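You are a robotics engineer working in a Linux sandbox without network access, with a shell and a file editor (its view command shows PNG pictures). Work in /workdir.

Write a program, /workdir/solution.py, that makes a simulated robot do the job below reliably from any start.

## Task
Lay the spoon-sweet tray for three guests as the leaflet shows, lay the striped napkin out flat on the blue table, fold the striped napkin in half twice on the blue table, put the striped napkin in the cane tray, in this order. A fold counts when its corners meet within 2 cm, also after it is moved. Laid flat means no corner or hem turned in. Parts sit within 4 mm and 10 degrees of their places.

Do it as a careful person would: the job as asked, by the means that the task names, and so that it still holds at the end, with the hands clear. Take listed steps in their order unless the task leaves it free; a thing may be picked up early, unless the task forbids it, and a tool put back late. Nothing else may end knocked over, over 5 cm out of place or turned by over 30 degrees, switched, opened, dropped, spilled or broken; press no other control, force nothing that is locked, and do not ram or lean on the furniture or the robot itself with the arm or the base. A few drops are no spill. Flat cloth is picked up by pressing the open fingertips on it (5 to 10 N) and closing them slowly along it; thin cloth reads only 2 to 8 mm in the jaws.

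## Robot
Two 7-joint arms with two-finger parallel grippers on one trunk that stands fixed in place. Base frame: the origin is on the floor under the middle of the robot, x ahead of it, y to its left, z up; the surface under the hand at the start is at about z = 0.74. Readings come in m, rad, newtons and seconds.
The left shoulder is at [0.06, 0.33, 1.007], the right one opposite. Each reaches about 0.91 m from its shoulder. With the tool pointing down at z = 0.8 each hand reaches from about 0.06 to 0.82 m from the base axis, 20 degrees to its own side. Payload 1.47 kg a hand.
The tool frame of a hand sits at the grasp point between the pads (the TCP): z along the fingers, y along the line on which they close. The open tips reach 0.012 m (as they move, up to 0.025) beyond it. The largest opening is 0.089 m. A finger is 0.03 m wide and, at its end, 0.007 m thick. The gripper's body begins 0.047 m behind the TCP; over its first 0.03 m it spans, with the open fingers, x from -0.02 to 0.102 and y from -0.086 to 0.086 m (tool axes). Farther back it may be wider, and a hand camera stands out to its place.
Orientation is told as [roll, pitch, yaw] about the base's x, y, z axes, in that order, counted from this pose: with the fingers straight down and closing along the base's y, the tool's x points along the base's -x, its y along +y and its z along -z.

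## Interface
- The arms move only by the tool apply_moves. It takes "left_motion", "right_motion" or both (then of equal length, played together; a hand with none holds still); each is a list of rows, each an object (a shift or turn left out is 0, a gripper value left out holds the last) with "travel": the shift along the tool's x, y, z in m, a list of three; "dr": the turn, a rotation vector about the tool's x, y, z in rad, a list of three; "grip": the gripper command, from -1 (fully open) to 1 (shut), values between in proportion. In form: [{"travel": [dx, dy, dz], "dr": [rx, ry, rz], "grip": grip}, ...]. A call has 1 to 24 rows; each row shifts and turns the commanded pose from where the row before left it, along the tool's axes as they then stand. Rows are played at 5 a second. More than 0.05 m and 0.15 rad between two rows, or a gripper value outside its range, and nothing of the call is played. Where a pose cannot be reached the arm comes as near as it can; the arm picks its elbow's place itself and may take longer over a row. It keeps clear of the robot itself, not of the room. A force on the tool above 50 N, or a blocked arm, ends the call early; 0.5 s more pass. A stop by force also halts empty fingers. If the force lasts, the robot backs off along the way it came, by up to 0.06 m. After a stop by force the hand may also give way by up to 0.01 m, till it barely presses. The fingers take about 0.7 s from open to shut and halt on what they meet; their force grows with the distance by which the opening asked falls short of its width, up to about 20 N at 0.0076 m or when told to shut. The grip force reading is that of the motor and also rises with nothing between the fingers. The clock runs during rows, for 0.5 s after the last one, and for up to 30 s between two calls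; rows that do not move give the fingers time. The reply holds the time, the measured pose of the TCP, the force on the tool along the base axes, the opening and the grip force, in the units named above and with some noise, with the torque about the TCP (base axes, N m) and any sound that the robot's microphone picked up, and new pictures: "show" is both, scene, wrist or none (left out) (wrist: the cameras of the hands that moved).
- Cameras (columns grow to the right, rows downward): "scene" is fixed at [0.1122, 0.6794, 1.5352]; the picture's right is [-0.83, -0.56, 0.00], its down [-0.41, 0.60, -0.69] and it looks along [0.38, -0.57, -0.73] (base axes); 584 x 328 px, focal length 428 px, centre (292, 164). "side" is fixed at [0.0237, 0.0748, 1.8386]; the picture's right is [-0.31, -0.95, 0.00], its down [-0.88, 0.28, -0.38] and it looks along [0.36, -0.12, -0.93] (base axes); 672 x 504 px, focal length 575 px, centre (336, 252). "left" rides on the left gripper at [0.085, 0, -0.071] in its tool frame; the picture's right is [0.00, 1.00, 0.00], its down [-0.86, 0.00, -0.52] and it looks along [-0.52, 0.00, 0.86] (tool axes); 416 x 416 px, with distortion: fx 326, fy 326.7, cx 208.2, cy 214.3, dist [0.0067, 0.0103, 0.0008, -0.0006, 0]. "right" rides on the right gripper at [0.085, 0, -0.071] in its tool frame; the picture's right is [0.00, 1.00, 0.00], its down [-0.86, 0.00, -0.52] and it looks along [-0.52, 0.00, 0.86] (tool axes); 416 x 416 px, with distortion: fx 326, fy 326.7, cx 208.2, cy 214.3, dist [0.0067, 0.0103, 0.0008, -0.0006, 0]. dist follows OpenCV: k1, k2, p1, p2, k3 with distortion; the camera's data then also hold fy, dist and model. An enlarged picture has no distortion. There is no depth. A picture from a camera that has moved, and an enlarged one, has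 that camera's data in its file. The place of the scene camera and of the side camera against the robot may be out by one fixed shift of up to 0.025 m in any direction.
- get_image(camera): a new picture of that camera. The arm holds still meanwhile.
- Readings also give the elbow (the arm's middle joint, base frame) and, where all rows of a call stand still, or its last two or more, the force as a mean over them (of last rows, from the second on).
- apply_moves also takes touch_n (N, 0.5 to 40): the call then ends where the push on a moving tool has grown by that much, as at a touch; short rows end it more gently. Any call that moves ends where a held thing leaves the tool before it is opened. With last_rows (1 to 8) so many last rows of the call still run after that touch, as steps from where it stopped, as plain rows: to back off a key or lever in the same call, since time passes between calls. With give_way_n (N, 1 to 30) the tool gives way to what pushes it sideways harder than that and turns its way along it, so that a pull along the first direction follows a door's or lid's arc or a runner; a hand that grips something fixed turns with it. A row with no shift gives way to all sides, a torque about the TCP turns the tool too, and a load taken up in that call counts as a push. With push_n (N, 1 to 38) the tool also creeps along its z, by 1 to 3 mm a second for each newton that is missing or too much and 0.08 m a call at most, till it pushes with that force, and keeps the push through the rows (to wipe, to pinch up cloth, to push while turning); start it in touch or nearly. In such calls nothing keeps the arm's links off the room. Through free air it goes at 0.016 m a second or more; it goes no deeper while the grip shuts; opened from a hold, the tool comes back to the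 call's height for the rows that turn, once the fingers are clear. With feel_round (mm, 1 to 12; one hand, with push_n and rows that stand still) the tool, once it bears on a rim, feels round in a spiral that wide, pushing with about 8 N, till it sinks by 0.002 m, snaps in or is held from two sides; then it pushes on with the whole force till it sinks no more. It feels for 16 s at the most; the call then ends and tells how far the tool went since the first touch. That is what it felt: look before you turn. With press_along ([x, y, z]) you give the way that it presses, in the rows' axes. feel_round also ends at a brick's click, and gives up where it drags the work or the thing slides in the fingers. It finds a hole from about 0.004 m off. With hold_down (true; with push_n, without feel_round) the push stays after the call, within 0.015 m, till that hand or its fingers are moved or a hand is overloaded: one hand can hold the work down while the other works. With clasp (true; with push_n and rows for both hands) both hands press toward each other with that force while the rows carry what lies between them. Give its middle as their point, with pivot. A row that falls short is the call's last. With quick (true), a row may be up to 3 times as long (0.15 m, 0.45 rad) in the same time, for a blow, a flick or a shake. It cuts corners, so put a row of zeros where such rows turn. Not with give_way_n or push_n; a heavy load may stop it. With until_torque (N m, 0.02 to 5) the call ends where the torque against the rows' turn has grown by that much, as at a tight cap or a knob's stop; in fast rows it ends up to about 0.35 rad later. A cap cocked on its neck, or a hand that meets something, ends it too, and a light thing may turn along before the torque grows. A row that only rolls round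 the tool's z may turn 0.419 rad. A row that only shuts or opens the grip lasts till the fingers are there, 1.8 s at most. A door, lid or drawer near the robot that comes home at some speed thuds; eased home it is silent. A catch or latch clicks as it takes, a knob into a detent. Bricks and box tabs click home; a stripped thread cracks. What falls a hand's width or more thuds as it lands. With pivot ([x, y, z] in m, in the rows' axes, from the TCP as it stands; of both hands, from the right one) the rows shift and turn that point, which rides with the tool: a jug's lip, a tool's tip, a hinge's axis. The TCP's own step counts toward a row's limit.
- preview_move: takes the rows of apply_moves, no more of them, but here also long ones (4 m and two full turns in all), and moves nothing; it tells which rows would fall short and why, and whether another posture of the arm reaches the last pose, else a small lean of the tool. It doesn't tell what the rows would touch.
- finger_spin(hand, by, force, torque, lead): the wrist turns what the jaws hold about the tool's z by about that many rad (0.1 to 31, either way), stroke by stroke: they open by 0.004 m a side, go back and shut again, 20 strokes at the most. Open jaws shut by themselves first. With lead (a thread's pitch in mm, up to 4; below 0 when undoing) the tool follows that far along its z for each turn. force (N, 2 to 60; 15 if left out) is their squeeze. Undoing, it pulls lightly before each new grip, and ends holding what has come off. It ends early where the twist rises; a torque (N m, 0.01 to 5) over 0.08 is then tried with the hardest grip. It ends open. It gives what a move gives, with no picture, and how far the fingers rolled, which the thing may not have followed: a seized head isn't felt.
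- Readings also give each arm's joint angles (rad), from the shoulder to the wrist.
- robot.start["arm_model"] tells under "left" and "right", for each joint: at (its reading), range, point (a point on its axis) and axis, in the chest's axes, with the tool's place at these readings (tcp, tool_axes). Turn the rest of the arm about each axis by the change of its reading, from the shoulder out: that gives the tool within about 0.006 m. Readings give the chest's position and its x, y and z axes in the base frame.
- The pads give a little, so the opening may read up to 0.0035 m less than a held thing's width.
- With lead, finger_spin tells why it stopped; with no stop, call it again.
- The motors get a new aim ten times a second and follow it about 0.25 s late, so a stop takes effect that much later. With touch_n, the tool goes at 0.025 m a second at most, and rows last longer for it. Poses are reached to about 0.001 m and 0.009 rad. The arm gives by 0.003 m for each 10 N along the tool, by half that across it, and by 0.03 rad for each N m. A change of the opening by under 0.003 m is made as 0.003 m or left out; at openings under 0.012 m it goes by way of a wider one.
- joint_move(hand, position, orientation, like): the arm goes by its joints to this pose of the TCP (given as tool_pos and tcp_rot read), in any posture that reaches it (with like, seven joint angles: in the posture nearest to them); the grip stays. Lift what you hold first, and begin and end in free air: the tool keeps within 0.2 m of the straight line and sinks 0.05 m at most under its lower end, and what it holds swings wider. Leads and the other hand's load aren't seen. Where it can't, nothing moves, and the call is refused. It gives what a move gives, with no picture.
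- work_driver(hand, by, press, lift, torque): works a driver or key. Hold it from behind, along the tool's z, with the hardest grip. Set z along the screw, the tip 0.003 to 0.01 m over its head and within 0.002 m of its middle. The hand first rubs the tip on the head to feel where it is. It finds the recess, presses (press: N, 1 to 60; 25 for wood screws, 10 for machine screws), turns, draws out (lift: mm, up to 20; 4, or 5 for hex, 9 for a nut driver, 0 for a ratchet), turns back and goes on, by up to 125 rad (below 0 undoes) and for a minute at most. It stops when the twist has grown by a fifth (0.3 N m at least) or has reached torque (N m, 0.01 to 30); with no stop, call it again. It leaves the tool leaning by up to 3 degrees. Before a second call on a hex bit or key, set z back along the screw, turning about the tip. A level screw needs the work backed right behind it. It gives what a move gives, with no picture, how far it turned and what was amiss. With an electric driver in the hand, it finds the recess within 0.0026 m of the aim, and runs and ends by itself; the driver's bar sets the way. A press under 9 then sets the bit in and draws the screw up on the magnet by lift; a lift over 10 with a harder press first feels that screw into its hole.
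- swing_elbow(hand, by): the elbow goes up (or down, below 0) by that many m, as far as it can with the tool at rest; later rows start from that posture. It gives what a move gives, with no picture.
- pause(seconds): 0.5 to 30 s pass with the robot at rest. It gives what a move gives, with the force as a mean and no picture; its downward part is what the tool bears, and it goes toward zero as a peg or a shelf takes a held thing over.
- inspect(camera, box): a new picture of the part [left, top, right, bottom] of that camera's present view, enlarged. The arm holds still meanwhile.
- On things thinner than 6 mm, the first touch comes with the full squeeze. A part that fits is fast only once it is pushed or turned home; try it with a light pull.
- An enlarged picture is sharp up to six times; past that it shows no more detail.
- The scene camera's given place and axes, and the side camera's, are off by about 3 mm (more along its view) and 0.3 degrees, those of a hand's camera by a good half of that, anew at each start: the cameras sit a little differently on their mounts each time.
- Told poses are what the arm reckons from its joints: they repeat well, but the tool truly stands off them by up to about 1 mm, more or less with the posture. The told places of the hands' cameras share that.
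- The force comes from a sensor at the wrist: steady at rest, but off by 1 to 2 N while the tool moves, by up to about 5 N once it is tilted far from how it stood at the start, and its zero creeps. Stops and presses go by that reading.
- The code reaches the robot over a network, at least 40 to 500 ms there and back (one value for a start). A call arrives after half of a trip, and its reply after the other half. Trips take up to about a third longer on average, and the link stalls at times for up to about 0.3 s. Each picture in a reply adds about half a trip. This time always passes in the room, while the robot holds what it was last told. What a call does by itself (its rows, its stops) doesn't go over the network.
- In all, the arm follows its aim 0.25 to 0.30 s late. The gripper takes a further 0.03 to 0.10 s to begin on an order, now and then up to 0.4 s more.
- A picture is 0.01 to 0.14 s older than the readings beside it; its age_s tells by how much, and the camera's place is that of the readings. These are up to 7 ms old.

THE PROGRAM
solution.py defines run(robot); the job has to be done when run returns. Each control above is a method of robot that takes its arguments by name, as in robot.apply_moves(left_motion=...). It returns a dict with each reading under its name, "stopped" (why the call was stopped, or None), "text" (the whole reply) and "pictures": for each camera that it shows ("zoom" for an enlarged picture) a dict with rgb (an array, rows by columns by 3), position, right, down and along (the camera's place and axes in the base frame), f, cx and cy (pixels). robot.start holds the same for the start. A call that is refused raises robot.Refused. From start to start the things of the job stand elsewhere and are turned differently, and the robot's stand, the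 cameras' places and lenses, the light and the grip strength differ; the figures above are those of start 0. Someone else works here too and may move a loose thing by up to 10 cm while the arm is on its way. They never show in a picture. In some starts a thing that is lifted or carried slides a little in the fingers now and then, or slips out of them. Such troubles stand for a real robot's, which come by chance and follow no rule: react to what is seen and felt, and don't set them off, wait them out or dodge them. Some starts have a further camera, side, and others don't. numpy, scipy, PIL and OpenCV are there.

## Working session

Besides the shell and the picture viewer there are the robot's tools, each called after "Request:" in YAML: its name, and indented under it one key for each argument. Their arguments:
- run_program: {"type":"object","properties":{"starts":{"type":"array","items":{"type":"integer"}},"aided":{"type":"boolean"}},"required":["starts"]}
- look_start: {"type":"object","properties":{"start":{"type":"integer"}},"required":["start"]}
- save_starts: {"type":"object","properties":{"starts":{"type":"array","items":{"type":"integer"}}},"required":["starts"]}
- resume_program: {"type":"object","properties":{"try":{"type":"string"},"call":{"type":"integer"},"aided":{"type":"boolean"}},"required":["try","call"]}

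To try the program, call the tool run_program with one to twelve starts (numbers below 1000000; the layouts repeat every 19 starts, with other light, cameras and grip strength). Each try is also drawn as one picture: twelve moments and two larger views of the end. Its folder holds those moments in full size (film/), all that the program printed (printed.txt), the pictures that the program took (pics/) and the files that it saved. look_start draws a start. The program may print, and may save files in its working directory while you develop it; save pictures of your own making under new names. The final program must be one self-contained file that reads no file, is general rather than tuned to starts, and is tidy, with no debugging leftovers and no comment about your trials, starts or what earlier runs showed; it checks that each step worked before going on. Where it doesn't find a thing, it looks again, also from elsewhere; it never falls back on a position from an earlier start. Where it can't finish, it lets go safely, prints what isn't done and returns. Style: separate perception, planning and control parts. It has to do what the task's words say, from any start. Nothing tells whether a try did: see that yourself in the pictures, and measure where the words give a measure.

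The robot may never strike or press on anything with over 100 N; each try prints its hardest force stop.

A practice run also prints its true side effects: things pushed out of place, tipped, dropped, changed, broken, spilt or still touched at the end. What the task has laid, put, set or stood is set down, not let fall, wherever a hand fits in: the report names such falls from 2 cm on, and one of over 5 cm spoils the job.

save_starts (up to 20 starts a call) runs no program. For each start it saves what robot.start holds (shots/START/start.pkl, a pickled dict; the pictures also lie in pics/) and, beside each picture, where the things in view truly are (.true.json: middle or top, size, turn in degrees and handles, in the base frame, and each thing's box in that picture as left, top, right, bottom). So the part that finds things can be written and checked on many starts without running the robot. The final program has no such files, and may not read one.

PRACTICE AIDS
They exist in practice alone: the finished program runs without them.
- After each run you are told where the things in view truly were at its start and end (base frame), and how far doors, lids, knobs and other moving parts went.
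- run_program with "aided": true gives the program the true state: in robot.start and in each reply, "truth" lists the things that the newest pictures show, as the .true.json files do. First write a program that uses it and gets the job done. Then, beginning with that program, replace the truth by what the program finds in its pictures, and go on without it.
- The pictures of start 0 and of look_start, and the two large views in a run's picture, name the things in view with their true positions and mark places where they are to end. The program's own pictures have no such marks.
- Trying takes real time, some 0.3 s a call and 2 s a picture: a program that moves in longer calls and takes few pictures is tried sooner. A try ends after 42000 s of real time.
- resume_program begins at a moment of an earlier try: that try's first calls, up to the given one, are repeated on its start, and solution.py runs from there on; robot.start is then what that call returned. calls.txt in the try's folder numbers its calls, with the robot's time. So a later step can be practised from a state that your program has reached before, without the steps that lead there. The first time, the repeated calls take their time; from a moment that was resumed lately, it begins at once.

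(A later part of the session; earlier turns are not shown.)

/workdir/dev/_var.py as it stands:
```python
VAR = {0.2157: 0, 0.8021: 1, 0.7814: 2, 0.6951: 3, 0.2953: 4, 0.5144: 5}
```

```bash
cd /workdir && ls dev runs | head -150 && wc -l dev/p*.py dev/x*.py
```

```text
dev:
_var.py
base.py
build.py
cam.py
debug.py
layouts.pk
lib.py
m1.py
m2.py
m3.py
m4.py
m5.py
m6.py
m7.py
m8.py
maps.py
mk.sh
mont.py
moves.py
n1.py
n2.py
n3.py
ortho.py
p1_geometry.py
p2_perception.py
p2b_napkin.py
p3_planning.py
p3b_napkin.py
p4_control.py
p5_tray.py
p9_run.py
pk.py
snaps.py
sum.sh
t1.py
t2.py
t3.py
t4.py
tickets
x_measure.py
x_survey.py
xa.py
xb.py
xc.py
xlib.py
xlib2.py

runs:
002_start0
003_start9
004_start17
004_start18
004_start3
004_start9
005_start17
005_start3
005_start9
006_start15
006_start17
006_start3
006_start9
008_start22
008_start3
008_start41
008_start60
009_start22
010_start0
011_start114
011_start115
011_start116
011_start117
011_start118
011_start119
011_start120
011_start121
011_start122
011_start123
012_start114
012_start115
012_start122
013_start124
013_start125
013_start127
013_start128
013_start129
014_start126
014_start130
014_start131
014_start132
014_start133
014_start134
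014_start135
014_start137
014_start138
014_start139
014_start140
014_start147
015_start130
015_start131
015_start135
015_start136
015_start137
015_start139
015_start140
015_start141
015_start142
015_start143
015_start144
015_start148
017_start10
017_start17
017_start22
017_start3
017_start41
017_start60
017_start79
017_start98
018_start60
019_start60
020_start60
021_start11
021_start17
021_start22
021_start3
021_start36
021_start6
  146 dev/p1_geometry.py
  405 dev/p2_perception.py
   80 dev/p2b_napkin.py
  139 dev/p3_planning.py
   49 dev/p3b_napkin.py
  188 dev/p4_control.py
  194 dev/p5_tray.py
   11 dev/p9_run.py
    7 dev/pk.py
   29 dev/x_measure.py
   38 dev/x_survey.py
   52 dev/xa.py
   37 dev/xb.py
   73 dev/xc.py
   65 dev/xlib.py
   43 dev/xlib2.py
 1556 total
```

```bash
cd /workdir && cat dev/xlib.py dev/xlib2.py dev/xc.py dev/mk.sh dev/build.py
```

```text
import pickle as _p
def variant(robot):
    return VAR[round(float(robot.start['pictures']['scene']['position'][0]), 4)]
class X:
    def __init__(s, robot):
        s.robot = robot; s.bench = Bench(robot); s.arms = s.bench.arms; s.scene = s.bench.scene; robot.tag = 'cloth'
    def snap(s, hand, name):
        v = s.bench.look(hand); n = [t for t in s.robot.truth or [] if t['name'] == 'striped napkin']
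        if n: s.C = np.array(n[0]['own_corners']); s.centre = np.array(n[0]['centre'][:2]); s.open = n[0]['lies_open']
        note('SNAP', name, s.robot.n, hand, *([s.open, np.round((s.C[:, 2] - 0.74) * 1000)] if n else []))
        return v
    def look(s, hand, spot, distance, name, **kw):
        s.bench.travel(hand, close_view_pose(hand, np.array(spot[:2]), distance, **kw), MAX_OPENING)
        return s.snap(hand, name)
    def choose(s, hand, xy, yaw, later=()):
        def margin(y):
            first = wound(hand, Pose(lifted(xy, 0.025), y)); m = [np.pi - abs(arm_posture(hand, first)[2] - np.pi)]
            for p, turn in later:
                q = Pose(p, first.yaw + turn); m.append(np.pi - abs(arm_posture(hand, q)[2] - np.pi) if abs(wound(hand, q).yaw - q.yaw) < 1 else -1)
            return min(m)
        return wound(hand, Pose(lifted(xy, 0.025), max((yaw, yaw + np.pi), key=margin)))
    def pinch(s, poses, opening=0.03, push=6, rows=8):
        A = s.arms
        for h, P in poses.items(): s.bench.travel(h, P.at_height(0.07), opening)
        A.follow({h: [P.at_height(0.031)] for h, P in poses.items()}, speed=0.12)
        for h, P in poses.items(): A.go(h, P.at_height(0.015), speed=0.02, touch_n=2)
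        for k in range(4):
            todo = [h for h in poses if k == 0 or A.squeeze(h) < 10]
            if todo: A.set_opening(todo, 0.0, rows=rows if k == 0 else 3, push_n=push)
        note('PINCH', {h: A.opening(h) for h in poses})
        return all(A.opening(h) > 0.0007 for h in poses)
    def hang(s, site, way, turns, spans=(0.2, 0.27)):
        """turns: final tool yaws"""
        A = s.arms; start = site.outward((-way * 0.15, 0)); u = heading(site.yaw + np.pi / 2)
        def at(span, h, where=start, height=0.32): return Pose(lifted(where + SIDE[h] * span / 2 * u, height), turns[h], lean[h])
        lean = {h: np.zeros(2) for h in HANDS}
        if way < 0: lean = {h: 0.35 * heading(site.yaw) for h in HANDS}
        now = {h: A.pose(h) for h in HANDS}; span = spans[0]
        mid = (now['left'].xy + now['right'].xy) / 2; d = now['left'].xy - now['right'].xy; a0 = bearing(d); da = wrap(bearing(u) - a0); s0 = np.linalg.norm(d)
        ways = {h: [] for h in HANDS}
        for t in np.linspace(0, 1, 6)[1:]:
            for h in HANDS:
                P = now[h].mix(at(span, h), t); hh = now[h].height + (0.32 - now[h].height) * np.sin(t * np.pi / 2)
                ways[h].append(P.at(lifted(mid + (start - mid) * t + SIDE[h] * (s0 + (span - s0) * t) / 2 * heading(a0 + da * t), hh)))
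        A.follow(ways, speed=0.18)
        A.rest(0.5); f0 = (A.force('right') - A.force('left'))[:2] @ u / 2
        while span < spans[1]:
            span += 0.008
            A.follow({h: [at(span, h)] for h in HANDS})
            f = (A.force('right') - A.force('left'))[:2] @ u / 2 - f0
            if f > 0.8: break
        note('SPAN', span, f)
        return span - 0.004
    def lay(s, site, way, turns, span, inset, height=0.029):
        A = s.arms; u = heading(site.yaw + np.pi / 2)
        def at(h, x, z): return Pose(lifted(site.outward((way * x, 0)) + SIDE[h] * span / 2 * u, z), turns[h])
        A.follow({h: [at(h, -0.14, 0.27), at(h, 0.09, 0.05), at(h, 0.135 - inset, height)] for h in HANDS}, speed=0.15)
    def clear(s, up=0.08):
        s.arms.follow({h: [s.arms.pose(h).moved(up=up)] for h in HANDS}, speed=0.12)
def ticket():
    import os
    for i in range(100):
        try: os.close(os.open('/workdir/dev/tickets/%d' % i, os.O_CREAT | os.O_EXCL)); return i
        except FileExistsError: pass

class Y(X):
    def slide_basket(s, shift):
        A, B, S = s.arms, s.bench, s.scene; P = rim_grasp(S.basket, shift)
        B.travel('right', P.at_height(0.08), 0.03); A.go('right', P, speed=0.1); A.set_opening(['right'], 0.0, rows=4)
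        note('RIM', A.opening('right'))
        A.go('right', A.pose('right').moved(shift), speed=0.1); A.set_opening(['right'], 0.025); A.go('right', A.pose('right').moved(up=0.06))
        S.basket.xy = S.basket.xy + shift
    def choose(s, hand, xy, yaw, later=(), w=0.04):
        def margin(y):
            first = wound(hand, Pose(lifted(xy, 0.025), y)); m = [np.pi - abs(arm_posture(hand, first)[2] - np.pi)]
            c = clearance([first], hand_points(w), s.scene.solids())[0]
            for p, turn in later:
                q = Pose(p, first.yaw + turn); m.append(np.pi - abs(arm_posture(hand, q)[2] - np.pi) if abs(wound(hand, q).yaw - q.yaw) < 1 else -1)
            return min(min(m), 1.0) + 0.01 * min(m) - 3 * (c < 0.003)
        return wound(hand, Pose(lifted(xy, 0.025), max((yaw, yaw + np.pi), key=margin)))
    def ramp(s, shifts, opening, rows, **kw):
        A = s.arms
        return A.play({h: [{'grip': float(g), 'travel': (A.pose(h).R.T @ np.append(d, 0) / rows).tolist()} for g in np.linspace(grip_command(A.opening(h)), grip_command(opening), rows + 1)[1:]] for h, d in shifts.items()}, **kw)
    def pinch(s, poses, opening=0.038, push=6, shifts=None):
        A = s.arms; shifts = shifts or {h: np.zeros(2) for h in poses}
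        for h, P in poses.items(): s.bench.travel(h, P.at_height(0.07), opening)
        A.follow({h: [P.at_height(0.034)] for h, P in poses.items()}, speed=0.12)
        for h, P in poses.items(): A.go(h, P.at_height(0.015), speed=0.02, touch_n=2)
        s.ramp(shifts, 0.0, 8, push_n=push)
        for k in range(3):
            todo = [h for h in poses if A.squeeze(h) < 10]
            if todo: A.set_opening(todo, 0.0, rows=3, push_n=push)
        note('PINCH', {h: A.opening(h) for h in poses})
        return all(A.opening(h) > 0.0006 for h in poses)
    def unpinch(s, shifts, w=0.038, push=3):
        for h in shifts: s.arms.go(h, s.arms.pose(h).at_height(0.015), speed=0.02, touch_n=2)
        s.ramp(shifts, w, 6, push_n=push)
    def quad(s, name, spot, d=0.45):
        v = s.look('right', spot, d, name); chart = ClothMap([v.without(s.scene.solids())], Grid.around(spot, 0.25, 0.001)); o = cloth_outline(chart, spot)
        q = quadrangle(o); note('QUAD', name, [round(dist(q[i], q[i - 1]) * 1000) for i in range(4)], 'corners apart', [round(dist(s.C[i, :2], s.C[j, :2]) * 1000) for i, j in ((0, 1), (1, 2), (2, 3), (3, 0), (0, 2), (1, 3))])
        return q
    def stretch(s, at, span, top, step=0.006):
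        A = s.arms; u = unit(at(span, 'left').xy - at(span, 'right').xy); A.rest(0.5); f0 = (A.force('right') - A.force('left'))[:2] @ u / 2; f = 0
        while span < top:
            span += step; A.follow({h: [at(span, h)] for h in HANDS}); f = (A.force('right') - A.force('left'))[:2] @ u / 2 - f0
            if f > 0.8: break
        note('SPAN', span, f); return span - 0.004
# tail dip at lay, fold lean, fold2 hands, transfer pinch
VS = [(0.0, 0.7, 1, 'a'), (0.008, 0.7, 2, 'b'), (0.008, 0.5, 1, 'c'), (0.0, 0.7, 2, 'a'), (0.008, 0.7, 1, 'b'), (0.004, 0.7, 1, 'a')]
def run(robot):
    x = Y(robot); B, A, S = x.bench, x.arms, x.scene; V = variant(robot); note('VARIANT', V); dip, lean, hands2, how = VS[V]; W = 0.038
    B.survey()
    others = [t for t in S.solids() if t is not S.basket]
    site, room = plan_site(S.table, others); shift = plan_shift(S.basket, site, S.table, others); note('SITE', site.xy, site.yaw, room, shift)
    x.slide_basket(shift)
    x.look('right', (0.47, -0.15), 0.45, 'start')
    x.look('right', x.C[0], 0.22, 'c0a', slant=0.25); x.look('right', x.C[0], 0.22, 'c0b', slant=-0.1)
    c0 = x.C[0, :2]; e = unit(c0 - x.centre); f, u = heading(site.yaw), heading(site.yaw + np.pi / 2)
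    P = x.choose('right', c0 - 0.007 * e, bearing(e), [(lifted(site.outward((0, -0.13)), 0.1), 1.2)])
    if not x.pinch({'right': P}, 0.036): return
    A.go('right', P.at_height(0.05), Pose(lifted(P.xy + turn2(1.35) @ e * 0.2, 0.05), P.yaw + 0.6), speed=0.12)
    x.look('left', x.C[3], 0.27, 'drag', slant=0.25)
    c3 = x.C[3, :2]; a = unit(A.pose('right').xy - c3); b = turn2(np.pi / 2) @ a; turn = wrap(bearing(-u) - bearing(a))
    Q = x.choose('left', c3 + 0.024 * a + 0.008 * b, bearing(b), [(lifted(site.outward((0, 0.13)), 0.1), turn)])
    if not x.pinch({'left': Q}, W, shifts={'left': a * W / 2}): x.snap('left', 'miss3'); return
    turns = {'right': P.yaw + 1.2, 'left': Q.yaw + turn}; way = -1
    def spread(spans):
        span = x.hang(site, way, turns, spans)
        def at(h, p, z, sp): return Pose(lifted(site.outward((way * p, 0)) + SIDE[h] * sp / 2 * u, z), turns[h])
        A.follow({h: [at(h, -0.14, 0.27, span), at(h, 0.09, 0.06, span), at(h, 0.127, 0.042, span), at(h, 0.127, 0.029, span - 2 * dip)] for h in HANDS}, speed=0.15)
        x.unpinch({h: SIDE[h] * u * (W / 2 + dip) for h in HANDS}); x.clear(); B.park('left')
    spread((0.18, 0.26)); x.quad('pass1', site.xy)
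    for rep in range(3):
        if x.open < 0.6: return
        if rep > 0 and x.open > 0.96: break
        way = -way; iL, iR = sorted((1, 2) if rep % 2 == 0 else (0, 3), key=lambda i: -x.C[i, 1]); K = {'left': x.C[iL, :2], 'right': x.C[iR, :2]}
        uu = unit(K['left'] - K['right']); body = turn2(np.pi / 2) @ uu * way; turn = wrap(bearing(u) - bearing(uu))
        poses = {h: x.choose(h, K[h] - 0.024 * SIDE[h] * uu + 0.008 * body, bearing(body), [(lifted(site.outward((e * 0.13, SIDE[h] * 0.13)), 0.1), turn) for e in (-1, 1)]) for h in HANDS}
        B.travel('right', poses['right'].at_height(0.1), W)
        if not x.pinch(poses, W, shifts={h: -SIDE[h] * uu * W / 2 for h in HANDS}): x.snap('left', 'missL'); x.snap('right', 'missR'); return
        turns = {h: poses[h].yaw + turn for h in HANDS}
        spread((0.17, 0.22)); x.quad('pass%d' % (rep + 2), site.xy)
    # fold 1
    C = x.C[:, :2]; order = np.argsort(-C @ u); L, R = C[order[:2]], C[order[2:]]; M = {'left': L.mean(0), 'right': R.mean(0)}; uu = unit(M['left'] - M['right']); ff = turn2(-np.pi / 2) @ uu
    poses = {h: x.choose(h, M[h] - 0.008 * SIDE[h] * uu, bearing(uu)) for h in HANDS}
    B.travel('right', poses['right'].at_height(0.1), 0.04)
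    if not x.pinch(poses, 0.04): return
    mid = (poses['left'].xy + poses['right'].xy) / 2; span = dist(poses['left'].xy, poses['right'].xy)
    def at(sp, h, p=-0.085, z=0.17, l=0.0): return Pose(lifted(mid - p * ff + SIDE[h] * sp / 2 * uu, z), poses[h].yaw, ff * l)
    A.follow({h: [at(span - 0.004, h, 0, 0.17), at(span - 0.004, h)] for h in HANDS}, speed=0.12); x.snap('right', 'hangf1')
    span -= 0.002
    A.follow({h: [at(span, h, -0.075, 0.14, 0.1), at(span, h, 0.05, 0.05, lean), at(span, h, 0.075, 0.008 + 0.025 * np.cos(lean), lean)] for h in HANDS}, speed=0.12)
    x.snap('right', 'downf1'); A.set_opening(HANDS, 0.012, rows=3)
    A.follow({h: [A.pose(h).moved(-ff * 0.03, 0.02), A.pose(h).moved(-ff * 0.04, 0.1)] for h in HANDS}, speed=0.1); B.park('left')
    q = x.quad('fold1', mid, 0.42)
    # fold 2
    order = np.argsort(-q @ ff); F, N = q[order[:2]].mean(0), q[order[2:]].mean(0); mid = (F + N) / 2; ff = unit(F - N); uu = turn2(np.pi / 2) @ ff
    if hands2 == 1: poses = {'right': x.choose('right', mid, bearing(ff))}
    else: poses = {'right': wound('right', Pose(lifted(F - 0.004 * ff, 0.025), bearing(ff) + np.pi)), 'left': wound('left', Pose(lifted(N + 0.004 * ff, 0.025), bearing(ff)))}
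    B.travel('right', poses['right'].at_height(0.1), 0.044)
    if not x.pinch(poses, 0.044, push=8): return
    def at(h, p=-0.085, z=0.17, l=0.0): return Pose(lifted(poses[h].xy - (p - 0.03) * uu, z), poses[h].yaw, uu * l)
    A.follow({h: [at(h, 0.03), at(h)] for h in poses}, speed=0.12); x.snap('right', 'hangf2')
    A.follow({h: [at(h, -0.075, 0.14, 0.1), at(h, 0.05, 0.05, lean), at(h, 0.075, 0.01 + 0.025 * np.cos(lean), lean)] for h in poses}, speed=0.12)
    x.snap('right', 'downf2'); A.set_opening(list(poses), 0.014, rows=3)
    A.follow({h: [A.pose(h).moved(-uu * 0.03, 0.02), A.pose(h).moved(-uu * 0.04, 0.1)] for h in poses}, speed=0.1); B.park('left')
    x.slide_basket(-shift)
    q = x.quad('fold2', mid, 0.32)
    # transfer
    order = np.argsort(q @ uu); spine = q[order[:2]].mean(0); body = unit(q[order[2:]].mean(0) - spine)
    inset, yaw = {'a': (0.006, np.pi / 2), 'b': (0.026, np.pi / 2), 'c': (0.012, 0.0)}[how]
    K = S.basket; d = min((heading(K.yaw + k * np.pi / 2) for k in range(4)), key=lambda d: -d @ body); turn = wrap(bearing(d) - bearing(body))
    P = x.choose('right', spine + inset * body, bearing(body) + yaw, [(lifted(K.xy, 0.1), turn)])
    if not x.pinch({'right': P}, 0.044, push=8): return
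    x.snap('right', 'pinT'); l = lean * (how != 'c') * 0.7
    def at(p, z, l=0.0): return Pose(lifted(K.xy - p * d, z), P.yaw + turn, d * l)
    A.go('right', P.moved(body * 0.05).at_height(0.12), P.moved(body * 0.07).at_height(0.2), at(-0.075, 0.2), speed=0.12); x.snap('right', 'hangT')
    A.go('right', at(-0.07, 0.15), at(0.04, 0.06, l), at(0.055 + 0.02 * np.sin(l), 0.018 + 0.025 * np.cos(l), l), speed=0.1); x.snap('right', 'downT')
    A.set_opening(['right'], 0.018, rows=3); A.go('right', A.pose('right').moved(-d * 0.012, 0.03), A.pose('right').moved(-d * 0.02, 0.1), speed=0.1)
    x.look('right', K.xy, 0.32, 'end'); note('END', [round(dist(x.C[i, :2], x.C[j, :2]) * 1000) for i, j in ((0, 1), (1, 2), (2, 3), (3, 0), (0, 2), (1, 3))])
#!/bin/bash
# mk.sh experiment.py start... : variant i goes to the i-th start
cd /workdir; f=$1; shift
python3 - "$@" <<'P'
import sys,pickle
V={round(float(pickle.load(open(f'/workdir/shots/{s}/start.pkl','rb'))['pictures']['scene']['position'][0]),4):i for i,s in enumerate(sys.argv[1:])}
assert len(V)==len(sys.argv)-1
open('/workdir/dev/_var.py','w').write(f'VAR = {V}\n')
P
python3 dev/build.py dev/_var.py dev/xlib.py dev/xlib2.py dev/$f
import sys,glob,re
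args=sys.argv[1:]
src=''.join(open(f).read() for f in sorted(glob.glob('/workdir/dev/p[0-9]*.py'),key=lambda f:f.replace('_','0')))
if 'final' in args:
    src=re.sub(r'(?m)^\s*note\(.*\)\n','',src)
else:
    for a in args: src+='\n'+open(a).read()
    src+=open('/workdir/dev/debug.py').read()
open('/workdir/solution.py','w').write(src)
compile(src,'solution.py','exec')
```

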